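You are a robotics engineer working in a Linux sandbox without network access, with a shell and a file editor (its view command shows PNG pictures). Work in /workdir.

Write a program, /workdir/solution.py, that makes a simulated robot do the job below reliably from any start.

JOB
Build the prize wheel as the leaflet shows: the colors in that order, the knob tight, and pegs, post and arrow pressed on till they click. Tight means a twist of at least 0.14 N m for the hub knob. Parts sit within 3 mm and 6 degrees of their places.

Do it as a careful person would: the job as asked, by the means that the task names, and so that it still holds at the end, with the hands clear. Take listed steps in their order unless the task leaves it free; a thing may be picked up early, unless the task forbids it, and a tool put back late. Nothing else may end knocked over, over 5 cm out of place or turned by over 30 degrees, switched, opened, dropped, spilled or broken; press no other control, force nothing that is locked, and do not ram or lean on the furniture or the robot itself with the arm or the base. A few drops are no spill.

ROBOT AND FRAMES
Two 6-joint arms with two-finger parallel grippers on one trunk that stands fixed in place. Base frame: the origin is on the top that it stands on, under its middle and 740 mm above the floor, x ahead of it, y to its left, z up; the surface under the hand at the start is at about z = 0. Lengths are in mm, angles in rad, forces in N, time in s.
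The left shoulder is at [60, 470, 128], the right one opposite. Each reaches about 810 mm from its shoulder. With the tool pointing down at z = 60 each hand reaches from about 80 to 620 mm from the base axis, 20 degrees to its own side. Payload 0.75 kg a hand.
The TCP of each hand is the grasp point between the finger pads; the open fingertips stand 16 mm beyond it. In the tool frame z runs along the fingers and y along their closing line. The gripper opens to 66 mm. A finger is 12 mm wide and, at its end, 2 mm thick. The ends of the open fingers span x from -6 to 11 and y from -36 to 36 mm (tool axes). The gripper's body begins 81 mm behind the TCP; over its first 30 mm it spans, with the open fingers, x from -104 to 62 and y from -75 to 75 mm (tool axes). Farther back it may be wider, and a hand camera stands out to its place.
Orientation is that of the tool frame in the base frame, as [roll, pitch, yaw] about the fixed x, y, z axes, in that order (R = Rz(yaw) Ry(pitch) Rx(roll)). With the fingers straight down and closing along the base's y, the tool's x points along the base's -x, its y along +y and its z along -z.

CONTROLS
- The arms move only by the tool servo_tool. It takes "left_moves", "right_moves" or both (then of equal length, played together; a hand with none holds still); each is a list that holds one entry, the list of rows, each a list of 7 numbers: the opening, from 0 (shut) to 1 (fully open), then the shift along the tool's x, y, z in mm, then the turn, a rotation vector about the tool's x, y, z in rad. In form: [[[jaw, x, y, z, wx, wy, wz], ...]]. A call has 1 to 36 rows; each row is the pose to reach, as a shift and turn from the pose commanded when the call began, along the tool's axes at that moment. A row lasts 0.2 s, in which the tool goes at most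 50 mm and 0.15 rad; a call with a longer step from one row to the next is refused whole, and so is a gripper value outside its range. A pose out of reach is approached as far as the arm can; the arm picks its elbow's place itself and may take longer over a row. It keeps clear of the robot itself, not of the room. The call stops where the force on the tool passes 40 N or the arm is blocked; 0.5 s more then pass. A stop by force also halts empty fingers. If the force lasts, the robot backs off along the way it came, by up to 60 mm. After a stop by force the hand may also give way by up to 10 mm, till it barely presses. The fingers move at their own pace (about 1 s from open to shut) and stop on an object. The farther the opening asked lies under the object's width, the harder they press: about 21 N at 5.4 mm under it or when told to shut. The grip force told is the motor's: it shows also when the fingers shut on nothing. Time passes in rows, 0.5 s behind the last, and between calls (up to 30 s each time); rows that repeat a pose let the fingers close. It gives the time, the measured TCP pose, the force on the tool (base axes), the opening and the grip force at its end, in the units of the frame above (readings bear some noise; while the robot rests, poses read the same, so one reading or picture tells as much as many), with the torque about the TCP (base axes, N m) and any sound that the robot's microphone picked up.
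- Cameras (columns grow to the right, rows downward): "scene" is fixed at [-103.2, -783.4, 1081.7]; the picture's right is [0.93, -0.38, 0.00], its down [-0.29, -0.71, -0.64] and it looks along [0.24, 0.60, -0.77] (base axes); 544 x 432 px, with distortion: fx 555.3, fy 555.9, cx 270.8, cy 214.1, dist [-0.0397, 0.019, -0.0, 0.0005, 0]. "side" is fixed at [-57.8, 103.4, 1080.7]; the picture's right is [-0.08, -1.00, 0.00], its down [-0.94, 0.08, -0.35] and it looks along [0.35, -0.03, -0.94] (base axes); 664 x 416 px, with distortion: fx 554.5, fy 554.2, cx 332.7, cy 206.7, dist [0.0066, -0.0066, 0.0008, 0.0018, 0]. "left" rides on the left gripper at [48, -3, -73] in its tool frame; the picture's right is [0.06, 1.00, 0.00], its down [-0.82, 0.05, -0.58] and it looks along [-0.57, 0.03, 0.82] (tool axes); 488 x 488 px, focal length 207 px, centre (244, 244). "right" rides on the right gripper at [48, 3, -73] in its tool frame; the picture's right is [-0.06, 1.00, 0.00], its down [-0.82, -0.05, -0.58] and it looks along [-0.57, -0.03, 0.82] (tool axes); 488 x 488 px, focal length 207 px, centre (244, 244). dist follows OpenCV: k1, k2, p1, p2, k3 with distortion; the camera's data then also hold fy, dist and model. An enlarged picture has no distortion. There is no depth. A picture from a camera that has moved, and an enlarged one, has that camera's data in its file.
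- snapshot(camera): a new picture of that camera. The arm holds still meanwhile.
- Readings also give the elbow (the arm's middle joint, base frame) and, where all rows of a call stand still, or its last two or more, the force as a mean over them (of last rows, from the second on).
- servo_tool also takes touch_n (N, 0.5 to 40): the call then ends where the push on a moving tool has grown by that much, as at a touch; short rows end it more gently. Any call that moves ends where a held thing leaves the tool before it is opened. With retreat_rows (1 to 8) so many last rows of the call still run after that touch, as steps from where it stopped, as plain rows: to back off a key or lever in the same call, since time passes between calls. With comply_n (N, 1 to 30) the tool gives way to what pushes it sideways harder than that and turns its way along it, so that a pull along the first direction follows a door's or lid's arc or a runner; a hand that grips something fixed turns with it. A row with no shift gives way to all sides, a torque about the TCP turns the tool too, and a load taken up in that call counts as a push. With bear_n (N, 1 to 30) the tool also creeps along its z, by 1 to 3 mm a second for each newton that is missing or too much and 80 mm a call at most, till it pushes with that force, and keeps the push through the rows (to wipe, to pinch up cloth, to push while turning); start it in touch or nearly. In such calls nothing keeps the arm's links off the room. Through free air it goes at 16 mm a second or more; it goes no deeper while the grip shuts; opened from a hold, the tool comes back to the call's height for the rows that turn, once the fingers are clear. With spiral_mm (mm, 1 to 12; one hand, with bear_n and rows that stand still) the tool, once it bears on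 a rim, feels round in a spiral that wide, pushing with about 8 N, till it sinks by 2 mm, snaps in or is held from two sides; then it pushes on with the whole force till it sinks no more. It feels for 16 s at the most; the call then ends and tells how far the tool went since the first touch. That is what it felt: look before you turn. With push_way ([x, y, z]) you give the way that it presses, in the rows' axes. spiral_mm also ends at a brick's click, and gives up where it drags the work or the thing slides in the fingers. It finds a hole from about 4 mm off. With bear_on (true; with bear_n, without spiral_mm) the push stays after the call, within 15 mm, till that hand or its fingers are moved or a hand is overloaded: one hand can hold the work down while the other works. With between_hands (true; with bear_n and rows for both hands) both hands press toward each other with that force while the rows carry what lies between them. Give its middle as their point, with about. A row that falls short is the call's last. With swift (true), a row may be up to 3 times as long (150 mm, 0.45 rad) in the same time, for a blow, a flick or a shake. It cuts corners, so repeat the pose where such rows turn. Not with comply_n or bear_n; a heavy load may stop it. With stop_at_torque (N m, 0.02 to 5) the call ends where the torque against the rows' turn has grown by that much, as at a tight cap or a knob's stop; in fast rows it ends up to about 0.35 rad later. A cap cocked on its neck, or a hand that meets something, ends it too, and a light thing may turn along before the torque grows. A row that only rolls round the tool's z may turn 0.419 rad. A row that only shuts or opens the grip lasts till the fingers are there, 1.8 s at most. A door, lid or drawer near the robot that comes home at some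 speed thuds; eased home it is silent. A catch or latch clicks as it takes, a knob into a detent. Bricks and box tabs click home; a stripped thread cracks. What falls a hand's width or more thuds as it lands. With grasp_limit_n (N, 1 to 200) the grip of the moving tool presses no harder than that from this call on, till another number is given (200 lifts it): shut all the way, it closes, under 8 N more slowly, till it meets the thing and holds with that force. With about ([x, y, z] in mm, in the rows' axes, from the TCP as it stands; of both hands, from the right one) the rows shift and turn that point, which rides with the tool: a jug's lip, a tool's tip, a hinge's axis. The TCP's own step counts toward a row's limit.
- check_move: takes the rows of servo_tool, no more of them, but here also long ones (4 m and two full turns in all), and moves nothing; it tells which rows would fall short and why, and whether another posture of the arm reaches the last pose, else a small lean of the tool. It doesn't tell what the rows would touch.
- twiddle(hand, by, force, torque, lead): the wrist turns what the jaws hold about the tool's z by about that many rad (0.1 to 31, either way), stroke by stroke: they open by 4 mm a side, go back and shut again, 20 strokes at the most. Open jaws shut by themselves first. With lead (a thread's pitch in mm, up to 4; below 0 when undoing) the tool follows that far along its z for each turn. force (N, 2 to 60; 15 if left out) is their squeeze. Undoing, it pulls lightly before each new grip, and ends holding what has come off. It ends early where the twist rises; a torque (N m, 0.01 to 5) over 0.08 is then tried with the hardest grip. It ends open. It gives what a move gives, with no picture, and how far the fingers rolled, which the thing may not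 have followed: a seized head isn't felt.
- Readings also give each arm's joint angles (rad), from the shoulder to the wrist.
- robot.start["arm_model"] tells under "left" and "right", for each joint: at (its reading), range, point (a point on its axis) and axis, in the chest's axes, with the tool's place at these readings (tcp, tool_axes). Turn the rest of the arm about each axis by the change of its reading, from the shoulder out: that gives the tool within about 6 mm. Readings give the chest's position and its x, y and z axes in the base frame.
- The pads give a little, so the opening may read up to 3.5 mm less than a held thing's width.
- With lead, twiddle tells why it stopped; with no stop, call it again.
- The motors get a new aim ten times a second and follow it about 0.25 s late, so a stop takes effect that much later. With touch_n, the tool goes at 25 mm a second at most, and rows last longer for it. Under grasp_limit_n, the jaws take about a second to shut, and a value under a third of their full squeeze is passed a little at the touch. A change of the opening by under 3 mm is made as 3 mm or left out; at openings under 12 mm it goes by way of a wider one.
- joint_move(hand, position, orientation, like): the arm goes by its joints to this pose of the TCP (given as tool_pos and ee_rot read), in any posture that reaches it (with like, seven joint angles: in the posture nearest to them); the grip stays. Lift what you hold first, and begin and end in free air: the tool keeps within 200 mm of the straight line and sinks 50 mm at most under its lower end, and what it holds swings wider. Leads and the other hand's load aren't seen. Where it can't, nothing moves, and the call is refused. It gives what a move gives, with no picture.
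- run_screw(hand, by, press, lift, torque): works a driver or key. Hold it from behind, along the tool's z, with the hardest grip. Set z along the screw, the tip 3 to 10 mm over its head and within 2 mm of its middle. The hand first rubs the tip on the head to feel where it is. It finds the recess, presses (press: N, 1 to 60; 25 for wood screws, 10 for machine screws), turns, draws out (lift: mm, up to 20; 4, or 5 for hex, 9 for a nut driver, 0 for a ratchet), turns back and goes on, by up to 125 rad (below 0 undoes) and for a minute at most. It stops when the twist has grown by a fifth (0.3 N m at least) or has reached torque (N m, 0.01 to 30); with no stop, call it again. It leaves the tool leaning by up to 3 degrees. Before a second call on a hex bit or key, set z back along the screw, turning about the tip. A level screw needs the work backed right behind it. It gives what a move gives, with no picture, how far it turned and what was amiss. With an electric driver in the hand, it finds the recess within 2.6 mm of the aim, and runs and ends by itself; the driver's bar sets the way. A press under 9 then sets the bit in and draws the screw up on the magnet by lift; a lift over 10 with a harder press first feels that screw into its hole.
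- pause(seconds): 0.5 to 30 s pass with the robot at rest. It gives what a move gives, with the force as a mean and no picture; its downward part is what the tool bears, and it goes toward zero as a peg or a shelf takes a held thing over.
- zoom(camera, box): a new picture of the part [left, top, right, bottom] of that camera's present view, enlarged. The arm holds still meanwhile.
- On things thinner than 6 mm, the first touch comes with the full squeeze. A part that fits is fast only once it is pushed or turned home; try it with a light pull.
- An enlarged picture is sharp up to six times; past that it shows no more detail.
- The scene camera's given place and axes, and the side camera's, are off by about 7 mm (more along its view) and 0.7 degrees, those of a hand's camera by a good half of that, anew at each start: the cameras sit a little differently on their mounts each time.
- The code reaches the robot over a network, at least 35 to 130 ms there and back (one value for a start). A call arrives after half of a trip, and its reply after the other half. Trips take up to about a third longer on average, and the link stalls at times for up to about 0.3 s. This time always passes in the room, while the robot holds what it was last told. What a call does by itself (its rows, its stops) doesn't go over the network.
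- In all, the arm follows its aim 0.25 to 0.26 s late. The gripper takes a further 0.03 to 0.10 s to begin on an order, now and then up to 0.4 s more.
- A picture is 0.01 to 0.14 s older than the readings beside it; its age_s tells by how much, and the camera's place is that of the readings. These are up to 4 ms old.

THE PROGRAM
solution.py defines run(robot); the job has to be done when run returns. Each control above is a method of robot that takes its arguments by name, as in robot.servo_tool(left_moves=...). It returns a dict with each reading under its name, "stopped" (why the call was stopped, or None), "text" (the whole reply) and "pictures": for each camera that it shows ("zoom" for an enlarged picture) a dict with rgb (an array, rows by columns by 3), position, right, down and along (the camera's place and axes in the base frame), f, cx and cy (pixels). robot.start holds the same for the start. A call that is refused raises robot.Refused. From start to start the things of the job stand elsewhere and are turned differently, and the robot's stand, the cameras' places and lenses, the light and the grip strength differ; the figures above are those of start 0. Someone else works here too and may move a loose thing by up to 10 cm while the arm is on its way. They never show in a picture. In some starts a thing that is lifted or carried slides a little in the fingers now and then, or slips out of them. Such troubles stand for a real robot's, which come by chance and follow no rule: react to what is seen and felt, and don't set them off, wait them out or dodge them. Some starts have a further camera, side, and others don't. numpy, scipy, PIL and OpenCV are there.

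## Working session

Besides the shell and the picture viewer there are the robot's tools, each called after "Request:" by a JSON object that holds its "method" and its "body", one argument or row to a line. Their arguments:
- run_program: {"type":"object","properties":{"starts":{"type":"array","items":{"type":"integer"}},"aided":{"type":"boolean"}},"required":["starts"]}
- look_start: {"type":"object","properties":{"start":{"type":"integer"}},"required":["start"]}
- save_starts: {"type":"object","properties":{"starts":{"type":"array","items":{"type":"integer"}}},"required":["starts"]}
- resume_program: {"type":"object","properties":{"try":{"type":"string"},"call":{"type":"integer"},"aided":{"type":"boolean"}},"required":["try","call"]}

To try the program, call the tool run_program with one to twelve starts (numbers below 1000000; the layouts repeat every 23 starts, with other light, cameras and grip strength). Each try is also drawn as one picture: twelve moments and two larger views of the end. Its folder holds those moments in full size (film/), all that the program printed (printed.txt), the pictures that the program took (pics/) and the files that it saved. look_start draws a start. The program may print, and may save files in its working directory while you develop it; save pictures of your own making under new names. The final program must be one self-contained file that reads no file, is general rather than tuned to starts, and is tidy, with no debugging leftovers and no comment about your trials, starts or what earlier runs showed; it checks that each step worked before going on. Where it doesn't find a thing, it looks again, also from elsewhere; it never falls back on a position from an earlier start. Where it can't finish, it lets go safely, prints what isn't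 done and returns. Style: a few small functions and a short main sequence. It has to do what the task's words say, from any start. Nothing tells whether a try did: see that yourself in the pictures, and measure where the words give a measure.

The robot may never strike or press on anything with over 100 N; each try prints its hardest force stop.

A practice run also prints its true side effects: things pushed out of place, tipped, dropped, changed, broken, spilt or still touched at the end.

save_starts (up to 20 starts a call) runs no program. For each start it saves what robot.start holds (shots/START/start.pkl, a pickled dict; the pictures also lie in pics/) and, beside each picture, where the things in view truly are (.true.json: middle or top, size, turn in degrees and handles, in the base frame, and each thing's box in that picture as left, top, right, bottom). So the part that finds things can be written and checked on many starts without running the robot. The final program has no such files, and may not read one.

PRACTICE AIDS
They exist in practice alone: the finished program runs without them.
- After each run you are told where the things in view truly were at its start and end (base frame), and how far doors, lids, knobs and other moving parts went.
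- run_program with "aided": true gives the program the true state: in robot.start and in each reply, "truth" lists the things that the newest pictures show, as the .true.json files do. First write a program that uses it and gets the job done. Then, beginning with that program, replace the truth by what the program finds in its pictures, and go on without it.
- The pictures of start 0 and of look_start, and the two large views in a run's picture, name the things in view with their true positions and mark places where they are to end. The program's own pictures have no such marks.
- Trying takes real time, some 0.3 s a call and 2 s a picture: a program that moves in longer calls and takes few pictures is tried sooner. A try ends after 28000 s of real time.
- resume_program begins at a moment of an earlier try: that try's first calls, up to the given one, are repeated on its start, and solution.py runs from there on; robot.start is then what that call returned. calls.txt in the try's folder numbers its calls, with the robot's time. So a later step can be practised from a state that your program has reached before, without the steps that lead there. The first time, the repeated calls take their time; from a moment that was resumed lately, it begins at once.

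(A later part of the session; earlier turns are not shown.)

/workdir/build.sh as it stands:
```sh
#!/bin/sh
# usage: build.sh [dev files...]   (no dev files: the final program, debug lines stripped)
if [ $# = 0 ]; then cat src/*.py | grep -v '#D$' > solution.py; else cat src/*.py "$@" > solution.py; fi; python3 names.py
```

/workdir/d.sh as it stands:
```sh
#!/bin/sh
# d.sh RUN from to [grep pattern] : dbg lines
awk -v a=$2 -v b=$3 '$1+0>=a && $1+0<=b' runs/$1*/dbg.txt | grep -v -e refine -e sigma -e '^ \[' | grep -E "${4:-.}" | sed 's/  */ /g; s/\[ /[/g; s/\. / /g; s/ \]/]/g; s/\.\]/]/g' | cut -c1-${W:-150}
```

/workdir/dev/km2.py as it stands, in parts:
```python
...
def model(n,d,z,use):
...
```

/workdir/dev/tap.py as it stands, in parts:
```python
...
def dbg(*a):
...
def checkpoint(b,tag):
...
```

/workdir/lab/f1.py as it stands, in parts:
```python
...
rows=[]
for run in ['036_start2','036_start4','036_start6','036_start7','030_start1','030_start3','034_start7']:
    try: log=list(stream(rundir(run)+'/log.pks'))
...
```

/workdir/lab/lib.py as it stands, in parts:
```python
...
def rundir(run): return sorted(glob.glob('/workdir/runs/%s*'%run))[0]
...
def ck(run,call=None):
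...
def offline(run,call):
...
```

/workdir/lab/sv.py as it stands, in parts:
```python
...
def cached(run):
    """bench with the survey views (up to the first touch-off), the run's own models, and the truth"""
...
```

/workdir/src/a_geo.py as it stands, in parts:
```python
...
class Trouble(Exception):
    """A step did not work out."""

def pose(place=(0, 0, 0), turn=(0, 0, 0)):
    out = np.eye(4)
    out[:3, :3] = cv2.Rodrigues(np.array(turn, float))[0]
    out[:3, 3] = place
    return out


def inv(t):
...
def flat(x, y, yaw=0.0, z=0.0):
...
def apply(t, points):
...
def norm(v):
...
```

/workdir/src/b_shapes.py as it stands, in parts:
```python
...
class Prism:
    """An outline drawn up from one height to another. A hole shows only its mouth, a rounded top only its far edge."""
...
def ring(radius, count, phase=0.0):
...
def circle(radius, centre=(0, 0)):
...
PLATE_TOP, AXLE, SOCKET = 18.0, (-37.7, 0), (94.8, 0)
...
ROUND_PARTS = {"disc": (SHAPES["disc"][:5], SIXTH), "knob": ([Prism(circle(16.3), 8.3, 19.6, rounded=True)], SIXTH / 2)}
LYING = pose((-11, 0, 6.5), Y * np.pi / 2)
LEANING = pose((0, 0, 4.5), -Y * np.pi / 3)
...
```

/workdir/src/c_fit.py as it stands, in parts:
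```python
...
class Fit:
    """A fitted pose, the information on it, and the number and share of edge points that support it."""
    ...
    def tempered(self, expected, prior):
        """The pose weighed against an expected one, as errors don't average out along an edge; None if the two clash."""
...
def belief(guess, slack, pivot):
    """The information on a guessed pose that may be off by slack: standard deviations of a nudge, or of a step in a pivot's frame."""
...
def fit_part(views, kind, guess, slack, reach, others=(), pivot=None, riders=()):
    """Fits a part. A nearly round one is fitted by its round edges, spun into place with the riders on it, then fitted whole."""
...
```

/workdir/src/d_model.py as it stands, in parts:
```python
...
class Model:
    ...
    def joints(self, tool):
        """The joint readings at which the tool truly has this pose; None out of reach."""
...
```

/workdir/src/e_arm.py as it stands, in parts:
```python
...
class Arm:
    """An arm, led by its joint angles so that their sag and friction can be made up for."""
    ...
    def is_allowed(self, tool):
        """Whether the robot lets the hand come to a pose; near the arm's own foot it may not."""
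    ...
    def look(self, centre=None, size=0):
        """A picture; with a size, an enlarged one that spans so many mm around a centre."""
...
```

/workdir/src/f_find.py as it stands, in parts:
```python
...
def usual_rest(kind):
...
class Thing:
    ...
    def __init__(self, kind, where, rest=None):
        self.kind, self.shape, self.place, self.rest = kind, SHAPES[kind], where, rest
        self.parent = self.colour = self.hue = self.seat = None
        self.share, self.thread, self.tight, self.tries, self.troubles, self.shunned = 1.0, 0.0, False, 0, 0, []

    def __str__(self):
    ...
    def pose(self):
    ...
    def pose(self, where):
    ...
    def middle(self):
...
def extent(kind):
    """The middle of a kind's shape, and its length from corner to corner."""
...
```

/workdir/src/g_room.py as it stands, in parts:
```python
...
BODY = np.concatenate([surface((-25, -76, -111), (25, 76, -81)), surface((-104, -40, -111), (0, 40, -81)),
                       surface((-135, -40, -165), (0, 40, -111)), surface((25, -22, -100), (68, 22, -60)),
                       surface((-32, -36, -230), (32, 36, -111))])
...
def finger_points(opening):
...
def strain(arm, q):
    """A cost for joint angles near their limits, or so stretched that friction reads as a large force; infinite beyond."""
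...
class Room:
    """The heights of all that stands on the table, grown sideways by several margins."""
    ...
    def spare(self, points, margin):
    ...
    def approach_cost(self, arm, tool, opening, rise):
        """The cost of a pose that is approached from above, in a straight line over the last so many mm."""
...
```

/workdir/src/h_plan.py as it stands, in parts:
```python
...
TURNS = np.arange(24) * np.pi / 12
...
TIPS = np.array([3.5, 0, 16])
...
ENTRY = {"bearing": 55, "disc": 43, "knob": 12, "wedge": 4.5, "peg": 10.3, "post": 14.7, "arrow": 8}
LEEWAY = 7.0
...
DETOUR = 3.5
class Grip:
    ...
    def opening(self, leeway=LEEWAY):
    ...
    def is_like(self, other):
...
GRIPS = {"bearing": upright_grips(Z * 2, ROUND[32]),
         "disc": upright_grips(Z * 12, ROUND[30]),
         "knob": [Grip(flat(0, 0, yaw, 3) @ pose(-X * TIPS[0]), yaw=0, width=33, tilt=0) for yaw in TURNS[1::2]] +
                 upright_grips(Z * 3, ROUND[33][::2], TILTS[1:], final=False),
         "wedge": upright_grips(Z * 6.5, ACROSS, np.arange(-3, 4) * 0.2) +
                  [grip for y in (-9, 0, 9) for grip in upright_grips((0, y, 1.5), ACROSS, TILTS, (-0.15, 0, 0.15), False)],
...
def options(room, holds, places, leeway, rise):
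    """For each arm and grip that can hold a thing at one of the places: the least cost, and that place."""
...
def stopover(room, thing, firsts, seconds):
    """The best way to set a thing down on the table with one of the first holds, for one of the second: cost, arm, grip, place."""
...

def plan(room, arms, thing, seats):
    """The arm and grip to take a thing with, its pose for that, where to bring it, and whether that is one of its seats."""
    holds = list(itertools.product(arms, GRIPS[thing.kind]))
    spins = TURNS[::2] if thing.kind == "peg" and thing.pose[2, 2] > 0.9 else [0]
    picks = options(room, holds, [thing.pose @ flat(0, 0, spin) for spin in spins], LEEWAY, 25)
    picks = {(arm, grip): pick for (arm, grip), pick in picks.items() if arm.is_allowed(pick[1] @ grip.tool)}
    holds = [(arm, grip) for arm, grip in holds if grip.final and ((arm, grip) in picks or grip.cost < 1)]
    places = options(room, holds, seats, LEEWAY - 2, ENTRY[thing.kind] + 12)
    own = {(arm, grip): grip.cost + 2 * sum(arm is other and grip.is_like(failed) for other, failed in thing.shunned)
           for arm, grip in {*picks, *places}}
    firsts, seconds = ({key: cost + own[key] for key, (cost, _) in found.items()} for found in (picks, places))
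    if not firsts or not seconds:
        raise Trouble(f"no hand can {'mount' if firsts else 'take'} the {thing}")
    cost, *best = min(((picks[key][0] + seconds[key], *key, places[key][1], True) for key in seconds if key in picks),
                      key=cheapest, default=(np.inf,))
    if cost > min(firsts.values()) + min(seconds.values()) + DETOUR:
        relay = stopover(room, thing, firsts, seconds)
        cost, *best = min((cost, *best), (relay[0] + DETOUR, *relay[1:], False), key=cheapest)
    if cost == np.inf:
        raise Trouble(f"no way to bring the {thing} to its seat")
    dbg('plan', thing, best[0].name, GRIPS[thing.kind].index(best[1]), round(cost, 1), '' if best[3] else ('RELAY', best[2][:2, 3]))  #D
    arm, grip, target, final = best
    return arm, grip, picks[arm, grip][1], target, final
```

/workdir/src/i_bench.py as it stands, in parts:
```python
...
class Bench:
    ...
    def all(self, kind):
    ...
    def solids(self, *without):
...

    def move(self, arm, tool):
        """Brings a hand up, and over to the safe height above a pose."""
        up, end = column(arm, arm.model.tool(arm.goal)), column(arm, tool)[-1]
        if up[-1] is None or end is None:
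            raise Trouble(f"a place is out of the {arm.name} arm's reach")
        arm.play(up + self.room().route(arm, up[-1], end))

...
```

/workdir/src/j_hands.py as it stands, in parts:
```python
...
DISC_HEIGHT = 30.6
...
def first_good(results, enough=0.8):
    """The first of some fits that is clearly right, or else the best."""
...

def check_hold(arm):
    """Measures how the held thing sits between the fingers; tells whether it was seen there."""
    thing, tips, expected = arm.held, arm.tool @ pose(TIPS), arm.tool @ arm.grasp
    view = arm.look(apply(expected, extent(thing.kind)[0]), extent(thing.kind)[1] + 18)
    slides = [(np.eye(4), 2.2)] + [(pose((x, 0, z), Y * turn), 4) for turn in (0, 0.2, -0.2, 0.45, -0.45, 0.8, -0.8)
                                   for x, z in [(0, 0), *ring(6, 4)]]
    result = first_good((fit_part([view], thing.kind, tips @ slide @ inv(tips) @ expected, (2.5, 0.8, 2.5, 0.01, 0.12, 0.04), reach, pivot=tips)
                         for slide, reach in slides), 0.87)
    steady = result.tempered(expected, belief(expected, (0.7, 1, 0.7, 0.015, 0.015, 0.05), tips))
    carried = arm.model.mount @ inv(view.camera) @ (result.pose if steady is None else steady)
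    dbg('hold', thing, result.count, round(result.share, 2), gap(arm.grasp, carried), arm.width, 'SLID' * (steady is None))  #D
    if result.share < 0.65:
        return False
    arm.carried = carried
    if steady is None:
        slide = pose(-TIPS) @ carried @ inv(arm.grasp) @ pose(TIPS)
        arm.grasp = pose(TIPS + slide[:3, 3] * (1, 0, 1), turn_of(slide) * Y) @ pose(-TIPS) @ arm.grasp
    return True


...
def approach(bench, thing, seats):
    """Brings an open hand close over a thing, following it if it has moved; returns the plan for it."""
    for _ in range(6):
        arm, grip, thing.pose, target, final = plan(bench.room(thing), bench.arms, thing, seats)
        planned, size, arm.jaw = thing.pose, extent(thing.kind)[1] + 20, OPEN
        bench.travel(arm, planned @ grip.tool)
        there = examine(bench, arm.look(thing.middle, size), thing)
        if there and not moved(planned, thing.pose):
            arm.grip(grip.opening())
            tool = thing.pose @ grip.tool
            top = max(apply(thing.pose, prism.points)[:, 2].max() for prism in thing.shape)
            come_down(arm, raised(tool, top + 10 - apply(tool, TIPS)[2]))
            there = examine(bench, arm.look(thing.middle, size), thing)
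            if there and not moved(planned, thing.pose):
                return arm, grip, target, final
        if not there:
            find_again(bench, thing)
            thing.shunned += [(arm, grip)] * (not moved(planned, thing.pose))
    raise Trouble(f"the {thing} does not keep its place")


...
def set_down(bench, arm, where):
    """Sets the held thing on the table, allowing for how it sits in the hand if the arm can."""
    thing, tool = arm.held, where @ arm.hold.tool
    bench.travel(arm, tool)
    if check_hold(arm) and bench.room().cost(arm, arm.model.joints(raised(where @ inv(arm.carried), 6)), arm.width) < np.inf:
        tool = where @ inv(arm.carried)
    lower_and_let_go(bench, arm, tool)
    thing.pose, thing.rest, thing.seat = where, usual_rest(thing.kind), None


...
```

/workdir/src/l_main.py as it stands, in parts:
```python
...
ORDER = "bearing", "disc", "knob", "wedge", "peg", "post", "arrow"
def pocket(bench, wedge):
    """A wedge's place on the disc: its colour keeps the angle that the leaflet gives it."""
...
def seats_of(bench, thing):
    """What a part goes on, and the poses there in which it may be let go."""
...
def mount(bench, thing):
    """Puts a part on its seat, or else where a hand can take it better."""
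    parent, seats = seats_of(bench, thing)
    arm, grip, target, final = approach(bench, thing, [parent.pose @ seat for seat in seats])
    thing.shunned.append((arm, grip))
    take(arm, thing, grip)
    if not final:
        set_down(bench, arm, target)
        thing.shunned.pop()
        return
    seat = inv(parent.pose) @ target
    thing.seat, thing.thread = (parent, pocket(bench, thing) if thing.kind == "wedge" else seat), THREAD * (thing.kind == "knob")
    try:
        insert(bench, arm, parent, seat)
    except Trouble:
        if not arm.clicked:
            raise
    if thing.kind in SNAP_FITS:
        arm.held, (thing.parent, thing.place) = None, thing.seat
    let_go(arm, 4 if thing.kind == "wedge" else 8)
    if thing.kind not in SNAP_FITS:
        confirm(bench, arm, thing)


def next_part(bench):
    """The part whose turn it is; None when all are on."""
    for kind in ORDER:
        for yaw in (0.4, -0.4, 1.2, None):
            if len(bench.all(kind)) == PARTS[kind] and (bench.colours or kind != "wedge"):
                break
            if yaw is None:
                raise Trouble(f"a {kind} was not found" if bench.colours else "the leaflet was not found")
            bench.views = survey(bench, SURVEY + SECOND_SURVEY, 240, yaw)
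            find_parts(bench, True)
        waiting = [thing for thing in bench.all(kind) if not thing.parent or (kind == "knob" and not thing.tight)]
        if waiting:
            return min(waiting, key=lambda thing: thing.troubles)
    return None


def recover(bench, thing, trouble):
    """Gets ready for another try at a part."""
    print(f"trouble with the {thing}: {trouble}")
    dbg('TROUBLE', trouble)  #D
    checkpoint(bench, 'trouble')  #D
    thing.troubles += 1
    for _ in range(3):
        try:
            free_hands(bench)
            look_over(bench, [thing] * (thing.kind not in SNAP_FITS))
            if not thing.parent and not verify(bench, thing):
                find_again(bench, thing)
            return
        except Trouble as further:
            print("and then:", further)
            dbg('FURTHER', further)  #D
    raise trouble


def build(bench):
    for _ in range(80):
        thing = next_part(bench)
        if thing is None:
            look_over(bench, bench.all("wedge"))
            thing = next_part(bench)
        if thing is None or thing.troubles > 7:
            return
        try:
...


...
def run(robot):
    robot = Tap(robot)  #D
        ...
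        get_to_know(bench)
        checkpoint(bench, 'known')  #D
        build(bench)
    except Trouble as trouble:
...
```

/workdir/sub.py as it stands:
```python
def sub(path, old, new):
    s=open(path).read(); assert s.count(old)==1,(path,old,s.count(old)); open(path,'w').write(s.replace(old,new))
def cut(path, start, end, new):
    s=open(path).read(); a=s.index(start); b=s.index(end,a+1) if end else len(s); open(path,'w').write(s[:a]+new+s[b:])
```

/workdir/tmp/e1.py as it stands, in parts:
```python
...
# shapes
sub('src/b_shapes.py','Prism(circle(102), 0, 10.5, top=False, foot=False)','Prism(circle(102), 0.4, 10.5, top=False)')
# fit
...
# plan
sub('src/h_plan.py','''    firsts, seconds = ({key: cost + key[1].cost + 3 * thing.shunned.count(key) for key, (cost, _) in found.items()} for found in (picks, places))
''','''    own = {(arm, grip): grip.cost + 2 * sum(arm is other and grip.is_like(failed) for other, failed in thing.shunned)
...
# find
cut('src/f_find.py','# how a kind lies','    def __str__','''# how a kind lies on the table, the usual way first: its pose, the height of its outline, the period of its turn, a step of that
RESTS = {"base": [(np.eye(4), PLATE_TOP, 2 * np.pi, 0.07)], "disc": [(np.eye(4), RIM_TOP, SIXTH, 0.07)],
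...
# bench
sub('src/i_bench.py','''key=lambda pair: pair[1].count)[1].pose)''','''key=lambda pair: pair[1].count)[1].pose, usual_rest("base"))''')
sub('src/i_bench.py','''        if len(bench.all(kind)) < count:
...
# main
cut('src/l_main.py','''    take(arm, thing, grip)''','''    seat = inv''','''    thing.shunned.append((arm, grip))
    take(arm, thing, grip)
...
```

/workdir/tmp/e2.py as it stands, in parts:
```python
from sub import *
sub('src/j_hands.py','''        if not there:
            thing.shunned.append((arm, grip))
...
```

```bash
cd /workdir; cat > tmp/e3.py <<'E'
from sub import *
cut('src/j_hands.py','def check_hold','    carried = arm.model.mount','''def check_hold(arm):
    """Measures how the held thing sits between the fingers; tells whether it was seen there."""
    thing, tips, expected = arm.held, arm.tool @ pose(TIPS), arm.tool @ arm.grasp
    view = arm.look(apply(expected, extent(thing.kind)[0]), extent(thing.kind)[1] + 18)
    prior = belief(expected, (0.7, 1, 0.7, 0.015, 0.015, 0.05), tips)

    def attempt(x=0, z=0, turn=0, reach=4.0):
        guess = tips @ pose((x, 0, z), Y * turn) @ inv(tips) @ expected
        return fit_part([view], thing.kind, guess, (2.5, 0.8, 2.5, 0.01, 0.12, 0.04), reach, pivot=tips)

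    result = first_good((attempt(reach=reach) for reach in (2.2, 4)), 0.87)
    if result.share < 0.87 or result.tempered(expected, prior) is None:
        slides = itertools.product([(0, 0), *ring(6, 4)], (0, 0.2, -0.2, 0.45, -0.45, 0.8, -0.8))
        result = max([result] + [attempt(*shift, turn) for shift, turn in slides], key=Fit.merit)
    steady = result.tempered(expected, prior)
''')
E
PYTHONPATH=. python3 tmp/e3.py; cd lab; cat > p3.py <<'E'
from p2 import *
b=offline('036_start7',68 if os.path.exists(rundir('036_start7')+'/ck_68.pkl') else ck('036_start7')['calls'])
peg=[t for t in b.all('peg') if norm(t.middle[:2]-(458,-35))<5][0]; print(peg.pose.round(2), b.leaflet[1][:3,3], b.all('base')[0].pose[:2,3],[ (t.kind,t.middle.round()) for t in b.things if norm(t.middle-peg.middle)<120])
def report():
  room=b.room(peg)
  for arm in b.arms:
    for k,g in enumerate(GRIPS['peg']):
        tool=peg.pose@g.tool; q=arm.model.joints(tool)
        if strain(arm,q)<np.inf: print(arm.name[0],k,'%.1f'%strain(arm,q),'f %.0f b %.0f'%(room.spare(apply(tool,finger_points(g.opening())),0),room.spare(apply(tool,BODY),7)),'%.1f'%room.approach_cost(arm,tool,g.opening(),25),end=' | ')
  print()
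report()
base=b.all('base')[0]; d=b.all('disc')[0]; d.parent=base; d.place=flat(*AXLE,0,DISC_HEIGHT); report()
E
python3 p3.py
```

```text
[[ -0.     0.34  -0.94 468.74]
 [ -0.    -0.94  -0.34 -31.24]
 [ -1.     0.     0.     6.7 ]
 [  0.     0.     0.     1.  ]] [549.237  27.352   5.966] [337.524 -52.476] [('wedge', array([ 485., -151.,    7.])), ('knob', array([474.,  49.,  10.])), ('peg', array([458., -35.,   7.])), ('peg', array([505., -70.,   7.]))]
l 2 2.2 f -7 b -19 inf | l 4 0.3 f -9 b -41 inf | l 7 2.1 f -5 b -26 inf | l 9 0.3 f -7 b -40 inf | l 12 2.2 f -3 b -13 inf | l 14 0.3 f -5 b -31 inf | l 17 3.5 f 1 b -7 inf | l 19 0.2 f 1 b -15 inf | l 24 0.7 f 1 b 11 2.4 | l 36 2.2 f -1 b 1 inf | l 38 0.4 f -4 b -2 inf | l 41 2.2 f 1 b 9 6.3 | l 43 0.4 f -2 b 6 inf | l 46 2.3 f 1 b 17 4.6 | l 48 0.3 f -0 b 14 inf | l 51 3.8 f 1 b 36 6.7 | l 53 0.2 f 1 b 13 1.2 | l 58 0.9 f 1 b 51 1.6 | r 0 1.2 f -5 b -9 inf | r 1 1.7 f 0 b -21 inf | r 2 0.7 f -7 b -19 inf | r 4 0.5 f -9 b -41 inf | r 5 1.0 f -3 b 4 inf | r 6 1.5 f 1 b -8 inf | r 7 0.4 f -5 b -26 inf | r 9 0.4 f -7 b -40 inf | r 10 0.6 f 1 b 17 4.1 | r 11 1.1 f 1 b -4 inf | r 12 0.4 f -3 b -13 inf | r 13 2.1 f 1 b -10 inf | r 14 0.4 f -5 b -31 inf | r 15 0.5 f 1 b 46 1.5 | r 16 0.8 f 1 b 25 0.8 | r 17 0.3 f 1 b -7 inf | r 18 1.7 f 1 b 17 1.7 | r 19 0.4 f 1 b -15 inf | r 20 2.7 f 1 b 77 4.0 | r 21 1.3 f 1 b 61 2.0 | r 23 1.6 f 1 b 56 1.6 | r 35 1.1 f 1 b 3 inf | r 36 0.6 f -1 b 1 inf | r 37 1.7 f 1 b 1 inf | r 38 0.4 f -4 b -2 inf | r 40 0.8 f 1 b 11 1.8 | r 41 0.3 f 1 b 9 3.8 | r 42 1.3 f 1 b 9 2.3 | r 43 0.3 f -2 b 6 inf | r 45 0.5 f 1 b 20 0.5 | r 46 0.3 f 1 b 17 1.8 | r 47 0.9 f 1 b 17 0.9 | r 48 0.3 f -0 b 14 inf | r 49 1.2 f 1 b 14 1.2 | r 50 0.1 f 1 b 38 0.1 | r 51 0.2 f 1 b 36 1.2 | r 52 0.1 f 1 b 36 0.1 | r 53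 0.5 f 1 b 13 2.2 | r 54 0.2 f 1 b 31 0.2 | r 55 3.3 f 1 b 9 6.4 | r 57 0.7 f 1 b -7 inf | r 59 0.1 f 1 b -34 inf | 
l 2 2.2 f -36 b -37 inf | l 4 0.3 f -37 b -42 inf | l 7 2.1 f -35 b -30 inf | l 9 0.3 f -36 b -40 inf | l 12 2.2 f -34 b -19 inf | l 14 0.3 f -35 b -31 inf | l 17 3.5 f -32 b -7 inf | l 19 0.2 f -33 b -15 inf | l 24 0.7 f -29 b 11 inf | l 36 2.2 f -34 b -22 inf | l 38 0.4 f -35 b -25 inf | l 41 2.2 f -31 b -14 inf | l 43 0.4 f -35 b -17 inf | l 46 2.3 f -30 b -6 inf | l 48 0.3 f -32 b -18 inf | l 51 3.8 f -29 b 12 inf | l 53 0.2 f -30 b 0 inf | l 58 0.9 f -26 b 28 inf | r 0 1.2 f -35 b -43 inf | r 1 1.7 f -30 b -45 inf | r 2 0.7 f -36 b -37 inf | r 4 0.5 f -37 b -42 inf | r 5 1.0 f -34 b -30 inf | r 6 1.5 f -29 b -33 inf | r 7 0.4 f -35 b -30 inf | r 9 0.4 f -36 b -40 inf | r 10 0.6 f -33 b -17 inf | r 11 1.1 f -28 b -21 inf | r 12 0.4 f -34 b -19 inf | r 13 2.1 f -24 b -25 inf | r 14 0.4 f -35 b -31 inf | r 15 0.5 f -31 b 10 inf | r 16 0.8 f -24 b 8 inf | r 17 0.3 f -32 b -7 inf | r 18 1.7 f -19 b 7 inf | r 19 0.4 f -33 b -15 inf | r 20 2.7 f -22 b 37 inf | r 21 1.3 f -17 b 47 inf | r 23 1.6 f -9 b 49 inf | r 35 1.1 f -33 b -20 inf | r 36 0.6 f -34 b -22 inf | r 37 1.7 f -28 b -22 inf | r 38 0.4 f -35 b -25 inf | r 40 0.8 f -30 b -12 inf | r 41 0.3 f -31 b -14 inf | r 42 1.3 f -27 b -14 inf | r 43 0.3 f -35 b -17 inf | r 45 0.5 f -29 b -3 inf | r 46 0.3 f -30 b -6 inf | r 47 0.9 f -25 b -6 inf | r 48 0.3 f -32 b -18 inf | r 49 1.2 f -20 b -9 inf | r 50 0.1 f -24 b 14 inf | r 51 0.2 f -29 b 12 inf | r 52 0.1 f -19 b 13 inf | r 53 0.5 f -30 b 0 inf | r 54 0.2 f -15 b 8 inf | r 55 3.3 f -18 b 9 inf | r 57 0.7 f -5 b -7 inf | r 59 0.1 f 1 b -34 inf | 
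```

```bash
cd /workdir; cat > tmp/e4.py <<'E'
from sub import *
cut('src/h_plan.py','def plan(',None,'''def pick_options(room, arms, thing):
    spins = TURNS[::2] if thing.kind == "peg" and thing.pose[2, 2] > 0.9 else [0]
    return options(room, itertools.product(arms, GRIPS[thing.kind]), [thing.pose @ flat(0, 0, spin) for spin in spins], LEEWAY, 25)


def plan(room, arms, thing, seats, later):
    """The arm and grip to take a thing with, its pose for that, where to bring it, and whether that is one of its seats.

    With no seats it is only to be moved, to where it can be taken in the room as that will be later."""
    picks = {(arm, grip): pick for (arm, grip), pick in pick_options(room, arms, thing).items() if arm.is_allowed(pick[1] @ grip.tool)}
    holds = [(arm, grip) for arm in arms for grip in GRIPS[thing.kind] if grip.final and ((arm, grip) in picks or grip.cost < 1)]
    places = options(room, holds, seats, LEEWAY - 2, ENTRY[thing.kind] + 12) if seats else dict.fromkeys(holds, (0, None))
    own = {(arm, grip): grip.cost + 2 * sum(arm is other and grip.is_like(failed) for other, failed in thing.shunned)
           for arm, grip in {*picks, *places}}
    firsts, seconds = ({key: cost + own[key] for key, (cost, _) in found.items()} for found in (picks, places))
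    if not firsts or not seconds:
        raise Trouble(f"no hand can mount the {thing}") if firsts else Hemmed(f"no hand can take the {thing}")
    cost, *best = min(((picks[key][0] + seconds[key], *key, places[key][1], True) for key in seconds if seats and key in picks),
                      key=cheapest, default=(np.inf,))
    if cost > min(firsts.values()) + min(seconds.values()) + DETOUR:
        relay = stopover(later, thing, firsts, seconds)
        cost, *best = min((cost, *best), (relay[0] + DETOUR, *relay[1:], False), key=cheapest)
    if cost == np.inf:
        raise Trouble(f"no way to bring the {thing} to its seat")
    dbg('plan', thing, best[0].name, GRIPS[thing.kind].index(best[1]), round(cost, 1), '' if best[3] else ('RELAY', best[2][:2, 3]))  #D
    arm, grip, target, final = best
    return arm, grip, picks[arm, grip][1], target, final
''')
sub('src/a_geo.py','''def pose(place''','''class Hemmed(Trouble):
    """A thing lies where no hand can take it."""


def pose(place''')
sub('src/i_bench.py','''    def move(self, arm, tool):''','''    def room_with_wheel(self, *without):
        """The room as it is once the wheel is built."""
        return Room(self.solids(*without) + [self.leaflet, (WHEEL, self.all("base")[0].pose)])

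    def move(self, arm, tool):''')
sub('src/b_shapes.py','LYING = pose','WHEEL = [Prism(circle(102, AXLE), 0, 60), Prism(circle(17, AXLE), 0, 82)]\nLYING = pose')
sub('src/j_hands.py','''        arm, grip, thing.pose, target, final = plan(bench.room(thing), bench.arms, thing, seats)
''','''        room = bench.room(thing)
        arm, grip, thing.pose, target, final = plan(room, bench.arms, thing, seats, room if seats else bench.room_with_wheel())
''')
sub('src/j_hands.py','thing.pose, thing.rest, thing.seat = where, usual_rest(thing.kind), None','thing.pose, thing.rest, thing.seat, thing.in_the_way = where, usual_rest(thing.kind), None, False')
sub('src/f_find.py','''        self.share, self.thread, self.tight, self.tries, self.troubles, self.shunned = 1.0, 0.0, False, 0, 0, []
''','''        self.tight = self.in_the_way = False
        self.share, self.thread, self.tries, self.troubles, self.shunned = 1.0, 0.0, 0, 0, []
''')
sub('src/l_main.py','''    parent, seats = seats_of(bench, thing)
''','''    parent, seats = (None, []) if thing.in_the_way else seats_of(bench, thing)
''')
sub('src/l_main.py','''def next_part(bench):
    """The part whose turn it is; None when all are on."""
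''','''def mark_hemmed_parts(bench):
    """Marks the parts that lie so near the base that the wheel would get in the hand's way."""
    hub = apply(bench.all("base")[0].pose, (*AXLE, 0))
    for thing in bench.things:
        if thing.kind in ORDER[2:] and norm(thing.middle - hub) < 230:
            gone = [other for other in bench.things if other.kind in ORDER[:ORDER.index(thing.kind) + 1]]
            now, later = (min((cost + grip.cost for (_, grip), (cost, _) in pick_options(room, bench.arms, thing).items()), default=np.inf)
                          for room in (bench.room(thing), bench.room_with_wheel(*gone)))
            thing.in_the_way = later > now + 3
            dbg('hemmed', thing, now, later) if later > now + 1 else 0  #D


def next_part(bench):
    """The part whose turn it is; None when all are on."""
    for thing in bench.things:
        if thing.in_the_way:
            return thing
''')
sub('src/l_main.py','''    thing.troubles += 1
''','''    thing.troubles += 1
    thing.in_the_way &= thing.troubles < 3
    if isinstance(trouble, Hemmed):
        loose = [other for other in bench.things if other.kind in ORDER and not other.parent and other is not thing]
        for other in sorted(loose, key=lambda other: (other.troubles, norm(other.middle - thing.middle))):
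            if norm(other.middle - thing.middle) < 80 + extent(other.kind)[1] / 2:
                other.in_the_way, thing.in_the_way = True, False
                break
''')
sub('src/l_main.py','''def build(bench):
''','''def build(bench):
    if not bench.all("disc") or not bench.all("disc")[0].parent:  #D
        mark_hemmed_parts(bench)  #D
''')
sub('src/l_main.py','''    if not bench.all("disc") or not bench.all("disc")[0].parent:  #D
        mark_hemmed_parts(bench)  #D
''','')
sub('src/l_main.py','''        checkpoint(bench, 'known')  #D
''','''        mark_hemmed_parts(bench)
        checkpoint(bench, 'known')  #D
''')
E
PYTHONPATH=. python3 tmp/e4.py; ./build.sh dev/tap.py; cd lab; cat > p2.py <<'E'
"""p2.py RUN... : plans the whole job offline from the 'known' checkpoint"""
from lib import *
import lib,time
Arm.is_allowed=lambda s,t:True
lib.dbg=lambda *a:print(*a) if a[0]=='hemmed' else None
def whole(b,verbose=False):
    res=[]; mark_hemmed_parts(b); b.all('knob')[0].tight=True
    for _ in range(60):
        t=next_part(b)
        if t is None: break
        par,seats=(None,[]) if t.in_the_way else seats_of(b,t); t0=time.process_time(); room=b.room(t); kind=t.kind
        try: arm,grip,p,w,fin=plan(room,b.arms,t,[par.pose@s for s in seats],room if seats else b.room_with_wheel())
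        except Trouble as e:
            res.append('!!%s %s'%(e,t.middle.round())); t.troubles+=1
            if t.in_the_way: t.in_the_way=False; continue
            if t.troubles<3: continue
            w=par.pose@seats[0]; fin=True
        else:
            qs=[arm.model.joints(x@grip.tool) for x in (p,w)]
            res.append('%s%s%s'%(kind[:3],arm.name[0].upper(),'' if fin else '*' if seats else '<%d,%d>'%tuple(w[:2,3]))+(' q%.2f/%.2f'%(qs[0][2],qs[1][2]) if min(qs[0][2],qs[1][2])<0.72 else ''))
        t.pose=w; t.in_the_way=False
        if fin: t.parent,t.place=par,(pocket(b,t) if kind=='wedge' else inv(par.pose)@w)
    return res
if __name__=='__main__':
  for run in sys.argv[1:]:
    b=offline(run,ck(run)['calls']); print(run,' '.join(whole(b)))
E
python3 p2.py 036_start7 036_start4 036_start6 030_start3 030_start1 029_start5 029_start0
```

```text
hemmed peg 0.4175746944762913 inf
036_start7 pegR<455,-324> beaL disL knoL* knoR wedR wedR wedR* wedL wedR wedR wedR pegL* pegL pegR* pegR pegL* pegL pegR pegR pegR* pegL posR arrR
036_start4 beaL disL knoL wedL wedR wedR wedR wedR* wedL wedR* wedL pegL pegL* pegL pegR pegL pegR pegL* pegL posL arrL
hemmed peg 0.012260658582865578 1.250205780650289
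036_start6 beaL disL knoL wedL wedR* wedL wedR* wedL wedR wedR wedR pegR pegL pegL pegL* pegR pegR pegL* pegL posL arrL
030_start3 beaL disL knoL wedR wedR* wedL wedR wedR wedR* wedL wedR pegR pegR pegR pegL pegR pegL posR arrL* arrR
hemmed peg 1.0232447393217905 3.176481361938249
030_start1 beaL disL knoL wedR* wedL wedR* wedL wedR wedR wedR* wedL wedR pegL* pegL pegL pegR pegL* pegR pegL* pegL pegL posL arrL
029_start5 beaR disL knoL* knoL wedR wedR* wedL wedR wedR wedR wedR pegR* pegR pegR pegR* pegR pegL pegR pegR* pegL posR arrL* arrR
hemmed peg 0.3004699926087834 inf
029_start0 pegL<116,165> beaL disL knoL wedR wedL wedR wedR wedR* wedL wedR pegL pegR* pegR pegL pegL pegL* pegL pegL* pegR posL arrL* arrR
```

```bash
cd /workdir
./build.sh dev/tap.py; python3 -c "import ast;ast.parse(open('solution.py').read())"
```

```text
(no output)
```

Request:
{"method": "run_program", "body": {
  "starts": [7,0,8,9],
  "aided": true
}}

```text
start 7: the program ran to its end; ended at 1201 s after 554 calls; force stops 0; side effects: none; picture: runs/037_start7/film.png
truly, at the start (base frame, mm): wheel base middle [340.0, -53.0, 37.0], turned -90.0 degrees; thrust bearing middle [96.0, 205.0, 6.0], turned -39.0 degrees; prize wheel disc middle [365.0, 256.0, 15.0], turned -92.0 degrees; red wedge middle [320.0, -404.0, 7.0], turned 29.0 degrees; blue wedge middle [478.0, -255.0, 7.0], turned -13.0 degrees; yellow wedge middle [273.0, -501.0, 7.0], turned 172.0 degrees; purple wedge middle [341.0, -262.0, 7.0], turned 23.0 degrees; orange wedge middle [487.0, -150.0, 7.0], turned -117.0 degrees; green wedge middle [200.0, -246.0, 7.0], turned 152.0 degrees; wheel peg middle [401.0, 107.0, 7.0], turned -105.0 degrees; wheel peg middle [147.0, 117.0, 7.0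], turned 19.0 degrees; wheel peg middle [201.0, -114.0, 7.0], turned -41.0 degrees; wheel peg middle [460.0, -35.0, 7.0], turned -168.0 degrees; wheel peg middle [507.0, -70.0, 7.0], turned -39.0 degrees; wheel peg middle [116.0, -352.0, 7.0], turned 101.0 degrees; hub knob middle [475.0, 49.0, 11.0], turned -86.0 degrees
truly, at the end (base frame, mm): wheel base middle [340.0, -53.0, 37.0], turned -90.0 degrees; thrust bearing middle [340.0, -16.0, 24.0], turned -121.0 degrees; prize wheel disc middle [340.0, -15.0, 45.0], turned -156.0 degrees; red wedge middle [320.0, -404.0, 7.0], turned 29.0 degrees; blue wedge middle [478.0, -255.0, 7.0], turned -13.0 degrees; yellow wedge middle [273.0, -501.0, 7.0], turned 172.0 degrees; purple wedge middle [341.0, -262.0, 7.0], turned 23.0 degrees; orange wedge middle [487.0, -150.0, 7.0], turned -117.0 degrees; green wedge middle [200.0, -246.0, 7.0], turned 152.0 degrees; wheel peg middle [401.0, 107.0, 7.0], turned -105.0 degrees; wheel peg middle [147.0, 117.0, 7.0], turned 19.0 degrees; wheel peg middle [201.0, -114.0, 7.0], turned -41.0 degrees; wheel peg middle [453.0, -328.0, 6.0], turned -120.0 degrees; wheel peg middle [507.0, -70.0, 7.0], turned -39.0 degrees; wheel peg middle [116.0, -352.0, 7.0], turned 101.0 degrees; hub knob middle [340.0, -15.0, 72.0], turned -96.0 degrees
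trouble with the knob: the knob is not on its seat
trouble with the knob: the knob is not on its seat
trouble with the knob: the knob is not on its seat
trouble with the knob: the knob is not on its seat
trouble with the knob: the knob is not on its seat
trouble with the knob: the knob is not on its seat
trouble with the knob: the knob is not on its seat
trouble with the knob: the knob is not on its seat
not done: 1 x knob
not done: 6 x wedge
not done: 6 x peg
not done: 1 x post
not done: 1 x arrow

start 0: the program ran to its end; ended at 1919 s after 1127 calls; force stops 0; side effects: none; picture: runs/037_start0/film.png
truly, at the start (base frame, mm): wheel base middle [324.0, 51.0, 37.0], turned -95.0 degrees; thrust bearing middle [53.0, 115.0, 6.0], turned -16.0 degrees; prize wheel disc middle [381.0, 354.0, 15.0], turned -94.0 degrees; red wedge middle [137.0, -272.0, 7.0], turned 130.0 degrees; blue wedge middle [369.0, -173.0, 7.0], turned 117.0 degrees; yellow wedge middle [282.0, -290.0, 7.0], turned 101.0 degrees; purple wedge middle [434.0, -289.0, 7.0], turned -62.0 degrees; orange wedge middle [476.0, -113.0, 7.0], turned -95.0 degrees; green wedge middle [130.0, -76.0, 7.0], turned 77.0 degrees; wheel peg middle [195.0, 186.0, 7.0], turned 112.0 degrees; wheel peg middle [123.0, 103.0, 7.0], turned 83.0 degrees; wheel peg middle [486.0, -13.0, 7.0], turned 56.0 degrees; wheel peg middle [366.0, 213.0, 7.0], turned 80.0 degrees; wheel peg middle [520.0, 87.0, 7.0], turned -51.0 degrees; wheel peg middle [491.0, 35.0, 7.0], turned 142.0 degrees; hub knob middle [117.0, 287.0, 11.0], turned -166.0 degrees
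truly, at the end (base frame, mm): wheel base middle [324.0, 51.0, 37.0], turned -95.0 degrees; thrust bearing middle [328.0, 88.0, 24.0], turned -1.0 degrees; prize wheel disc middle [327.0, 88.0, 45.0], turned -151.0 degrees; red wedge middle [268.0, 90.0, 44.0], turned -92.0 degrees; blue wedge middle [297.0, 38.0, 44.0], turned -31.0 degrees; yellow wedge middle [355.0, 36.0, 44.0], turned 28.0 degrees; purple wedge middle [386.0, 86.0, 47.0], turned 84.0 degrees; orange wedge middle [358.0, 138.0, 44.0], turned 149.0 degrees; green wedge middle [299.0, 140.0, 44.0], turned -151.0 degrees; wheel peg middle [325.0, -6.0, 53.0], turned -45.0 degrees; wheel peg middle [330.0, 182.0, 53.0], turned 83.0 degrees; wheel peg middle [247.0, 137.0, 53.0], turned -166.0 degrees; wheel peg middle [407.0, 39.0, 53.0], turned 59.0 degrees; wheel peg middle [245.0, 43.0, 53.0], turned -166.0 degrees; wheel peg middle [410.0, 133.0, 53.0], turned 58.0 degrees; hub knob middle [328.0, 88.0, 72.0], turned -140.0 degrees
trouble with the knob: the knob is not on its seat
trouble with the arrow: no hand can take the arrow

start 8: the program ran to its end; ended at 1800 s after 1111 calls; force stops 0; side effects: none; picture: runs/037_start8/film.png
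truly, at the start (base frame, mm): wheel base middle [387.0, -14.0, 37.0], turned 88.0 degrees; thrust bearing middle [95.0, 52.0, 6.0], turned 6.0 degrees; prize wheel disc middle [368.0, 235.0, 15.0], turned -89.0 degrees; red wedge middle [236.0, -316.0, 7.0], turned -102.0 degrees; blue wedge middle [378.0, -220.0, 7.0], turned -178.0 degrees; yellow wedge middle [124.0, -62.0, 7.0], turned 160.0 degrees; purple wedge middle [444.0, -409.0, 7.0], turned 131.0 degrees; orange wedge middle [100.0, -243.0, 7.0], turned 157.0 degrees; green wedge middle [321.0, -376.0, 7.0], turned -89.0 degrees; wheel peg middle [233.0, 125.0, 7.0], turned 44.0 degrees; wheel peg middle [289.0, -212.0, 7.0], turned 108.0 degrees; wheel peg middle [402.0, -297.0, 7.0], turned 157.0 degrees; wheel peg middle [246.0, -187.0, 7.0], turned -90.0 degrees; wheel peg middle [219.0, -62.0, 7.0], turned 97.0 degrees; wheel peg middle [471.0, -280.0, 7.0], turned 13.0 degrees; hub knob middle [181.0, 60.0, 11.0], turned 101.0 degrees
truly, at the end (base frame, mm): wheel base middle [387.0, -13.0, 37.0], turned 88.0 degrees; thrust bearing middle [385.0, -51.0, 24.0], turned 5.0 degrees; prize wheel disc middle [385.0, -51.0, 45.0], turned 30.0 degrees; red wedge middle [444.0, -50.0, 44.0], turned 90.0 degrees; blue wedge middle [414.0, 1.0, 44.0], turned 150.0 degrees; yellow wedge middle [355.0, 0.0, 44.0], turned -150.0 degrees; purple wedge middle [326.0, -51.0, 44.0], turned -90.0 degrees; orange wedge middle [355.0, -102.0, 44.0], turned -30.0 degrees; green wedge middle [415.0, -102.0, 44.0], turned 30.0 degrees; wheel peg middle [466.0, -4.0, 53.0], turned 59.0 degrees; wheel peg middle [467.0, -98.0, 53.0], turned -58.0 degrees; wheel peg middle [385.0, -145.0, 53.0], turned -45.0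 degrees; wheel peg middle [304.0, -98.0, 53.0], turned 158.0 degrees; wheel peg middle [385.0, 43.0, 53.0], turned 67.0 degrees; wheel peg middle [304.0, -4.0, 53.0], turned 135.0 degrees; hub knob middle [385.0, -51.0, 72.0], turned 72.0 degrees
trouble with the knob: the knob is not on its seat
trouble with the peg: the right arm stopped in row 11 (right hand): the held thing left the tool; the commanded pose is now the measured one

start 9: the program ran to its end; ended at 1799 s after 1193 calls; force stops 0; side effects: none; picture: runs/037_start9/film.png
truly, at the start (base frame, mm): wheel base middle [341.0, 24.0, 37.0], turned -67.0 degrees; thrust bearing middle [141.0, 247.0, 6.0], turned 38.0 degrees; prize wheel disc middle [325.0, 314.0, 15.0], turned -95.0 degrees; red wedge middle [74.0, -327.0, 7.0], turned 45.0 degrees; blue wedge middle [5.0, -173.0, 7.0], turned -22.0 degrees; yellow wedge middle [218.0, -199.0, 7.0], turned -86.0 degrees; purple wedge middle [172.0, -31.0, 7.0], turned -92.0 degrees; orange wedge middle [236.0, -400.0, 7.0], turned -154.0 degrees; green wedge middle [378.0, -253.0, 7.0], turned 14.0 degrees; wheel peg middle [288.0, -213.0, 7.0], turned 65.0 degrees; wheel peg middle [352.0, -176.0, 7.0], turned -80.0 degrees; wheel peg middle [12.0, 226.0, 7.0], turned -164.0 degrees; wheel peg middle [99.0, 19.0, 7.0], turned -52.0 degrees; wheel peg middle [282.0, -326.0, 7.0], turned 168.0 degrees; wheel peg middle [172.0, 126.0, 7.0], turned 0.0 degrees; hub knob middle [129.0, 78.0, 11.0], turned -118.0 degrees
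truly, at the end (base frame, mm): wheel base middle [341.0, 24.0, 37.0], turned -67.0 degrees; thrust bearing middle [326.0, 59.0, 24.0], turned 60.0 degrees; prize wheel disc middle [325.0, 59.0, 45.0], turned -128.0 degrees; red wedge middle [271.0, 37.0, 44.0], turned -68.0 degrees; blue wedge middle [318.0, 1.0, 44.0], turned -8.0 degrees; yellow wedge middle [373.0, 22.0, 44.0], turned 52.0 degrees; purple wedge middle [380.0, 82.0, 44.0], turned 112.0 degrees; orange wedge middle [333.0, 118.0, 44.0], turned 172.0 degrees; green wedge middle [279.0, 95.0, 44.0], turned -128.0 degrees; wheel peg middle [361.0, -28.0, 53.0], turned -68.0 degrees; wheel peg middle [419.0, 47.0, 53.0], turned -111.0 degrees; wheel peg middle [290.0, 146.0, 53.0], turned 70.0 degrees; wheel peg middle [383.0, 133.0, 53.0], turned 50.0 degrees; wheel peg middle [232.0, 72.0, 53.0], turned 170.0 degrees; wheel peg middle [268.0, -15.0, 53.0], turned -143.0 degrees; hub knob middle [326.0, 59.0, 72.0], turned -82.0 degrees
```

```bash
cd /workdir; for r in 037_start7 037_start0 037_start8 037_start9; do echo == $r; W=105 ./d.sh $r 0 1300 'TROUBLE|RETRY|SLID|seat knob|again|FURTHER|missing|hemmed' | head -22; done; ./d.sh 037_start0 0 1300 'seat purple|purple wedge' | cut -c1-100
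```

```text
== 037_start7
 81 hemmed peg 0.44 inf
 230 seat knob 121 0.97 [-0.5 0.35 -0.62 0.03 -0 -0] False
 230 TROUBLE the knob is not on its seat
 243 seat knob 135 0.96 [0.59 0.29 -0.61 0 -0.02 -0.01] True
 367 seat knob 128 0.93 [-1.02 -0.2 0.32 -0 -0.01 0] False
 367 TROUBLE the knob is not on its seat
 380 seat knob 129 0.93 [0.34 0.19 -0.67 -0.01 -0.02 -0.01] True
 395 seat knob 126 0.91 [-0.3 0.26 -0.29 -0.02 0.01 -0] False
 395 TROUBLE the knob is not on its seat
 409 seat knob 133 0.92 [-0.04 -0.05 -0.4 -0.02 0 -0.01] True
 423 seat knob 127 0.92 [-0.3 0.36 -0.26 -0.02 0.01 -0] False
 423 TROUBLE the knob is not on its seat
 437 seat knob 131 0.91 [0.16 0.34 -0.56 -0 -0.01 -0] True
 452 seat knob 134 0.97 [-0.38 0.31 -0.26 -0.01 0.01 -0] False
 452 TROUBLE the knob is not on its seat
 466 seat knob 128 0.89 [0.01 -0.16 -0.29 -0.02 -0 -0.02] True
 482 seat knob 126 0.91 [-0.23 0.34 -0.1 -0.01 0.01 -0] False
 482 TROUBLE the knob is not on its seat
 496 seat knob 128 0.93 [0.16 0.05 -0.58 -0.02 0 -0.01] True
 511 seat knob 126 0.91 [-0.31 0.36 -0.16 -0.01 0.01 -0] False
 511 TROUBLE the knob is not on its seat
 525 seat knob 129 0.9 [0.4 0.1 -0.55 -0.01 -0.02 -0.02] True
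== 037_start0
 59 missing ['arrow']
 108 hemmed peg 0.32 inf
 248 seat knob 135 0.96 [-0.19 0.09 -0.03 -0.01 -0 0] False
 248 TROUBLE the knob is not on its seat
 261 seat knob 139 0.95 [0.47 -0.69 -0.39 -0.01 -0.04 0] True
 382 seat knob 125 0.95 [0.23 -0.45 0.16 0 0.01 0.01] True
 618 found again? purple wedge [442.41 -288.11] [396.17 -345.51 7.13] 1.0
1023 TROUBLE no hand can take the arrow
1060 hold arrow 198 0.9 [-3.99 -0 -1.25 0 -0.66 0] 15.6 SLID
1072 found again? arrow [135 0] [135.43 -11.53 6.21] 1.0
1099 RETRY arrow
== 037_start8
 168 seat knob 125 1.0 [-0.29 0.47 -0.66 0.04 -0.01 -0.01] True
 298 seat knob 138 1.0 [-0.32 0.35 0.14 -0.01 -0.01 0.28] False
 298 TROUBLE the knob is not on its seat
 311 seat knob 134 0.97 [-0.18 0.67 -0.05 0.01 0 -0.25] True
 327 seat knob 134 0.97 [-0.16 0.59 -0.3 -0.01 0.01 -0.28] True
 889 TROUBLE the right arm stopped in row 11 (right hand): the held thing left the tool; the commanded po
== 037_start9
 271 seat knob 136 0.96 [0.12 0.64 0.18 -0.01 -0 0.01] True
 392 seat knob 131 0.95 [0.57 0.47 0.16 -0 0.01 0.01] True
1012 RETRY post
1034 RETRY post
1052 RETRY post
1065 RETRY post
1159 RETRY arrow
 108 base(331,52)1.00 disc(387,356)0.89 green wedge(138,-74)1.00 yellow wedge(290,-288)0.99 red wedg
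 610 plan purple wedge right 13 3.0 
 613 examine purple wedge 171 1.0 [-1.13 -0.5 0.32 -0 0 0]
 616 examine purple wedge 20 0.12 [-2.18 4.64 -0.5 0 -0 -0.05]
 618 found again? purple wedge [442.41 -288.11] [396.17 -345.51 7.13] 1.0
 620 examine purple wedge 169 0.97 [-0.11 -0.52 -0.76 0 -0 -0.01]
 620 plan purple wedge right 13 3.0 
 622 examine purple wedge 171 1.0 [-0.59 -0.82 1.3 -0 0 0.01]
 625 examine purple wedge 166 1.0 [-0.68 0.15 -0.64 0 0 -0]
 633 hold purple wedge 136 1.0 [0.02 0.08 -0.38 -0 0 0] 50.4 
 636 hold purple wedge 135 1.0 [0.04 0.46 0.02 -0 -0 -0] 50.4 
 639 hold purple wedge 135 1.0 [0.12 0.45 -0.12 -0 -0 -0] 50.4 
 646 seat purple wedge 124 1.0 [-0.45 -0.64 -2.17 0.02 -0.02 0] True
 646 CHECKPOINT purple wedge cpu 256
 696 seat purple wedge 206 0.98 [-0.51 -0.89 -0.01 0 0.04 -0] True
1126 seat purple wedge 177 0.85 [-1.54 -1.72 1.66 -0.05 0.01 -0.07] True
```

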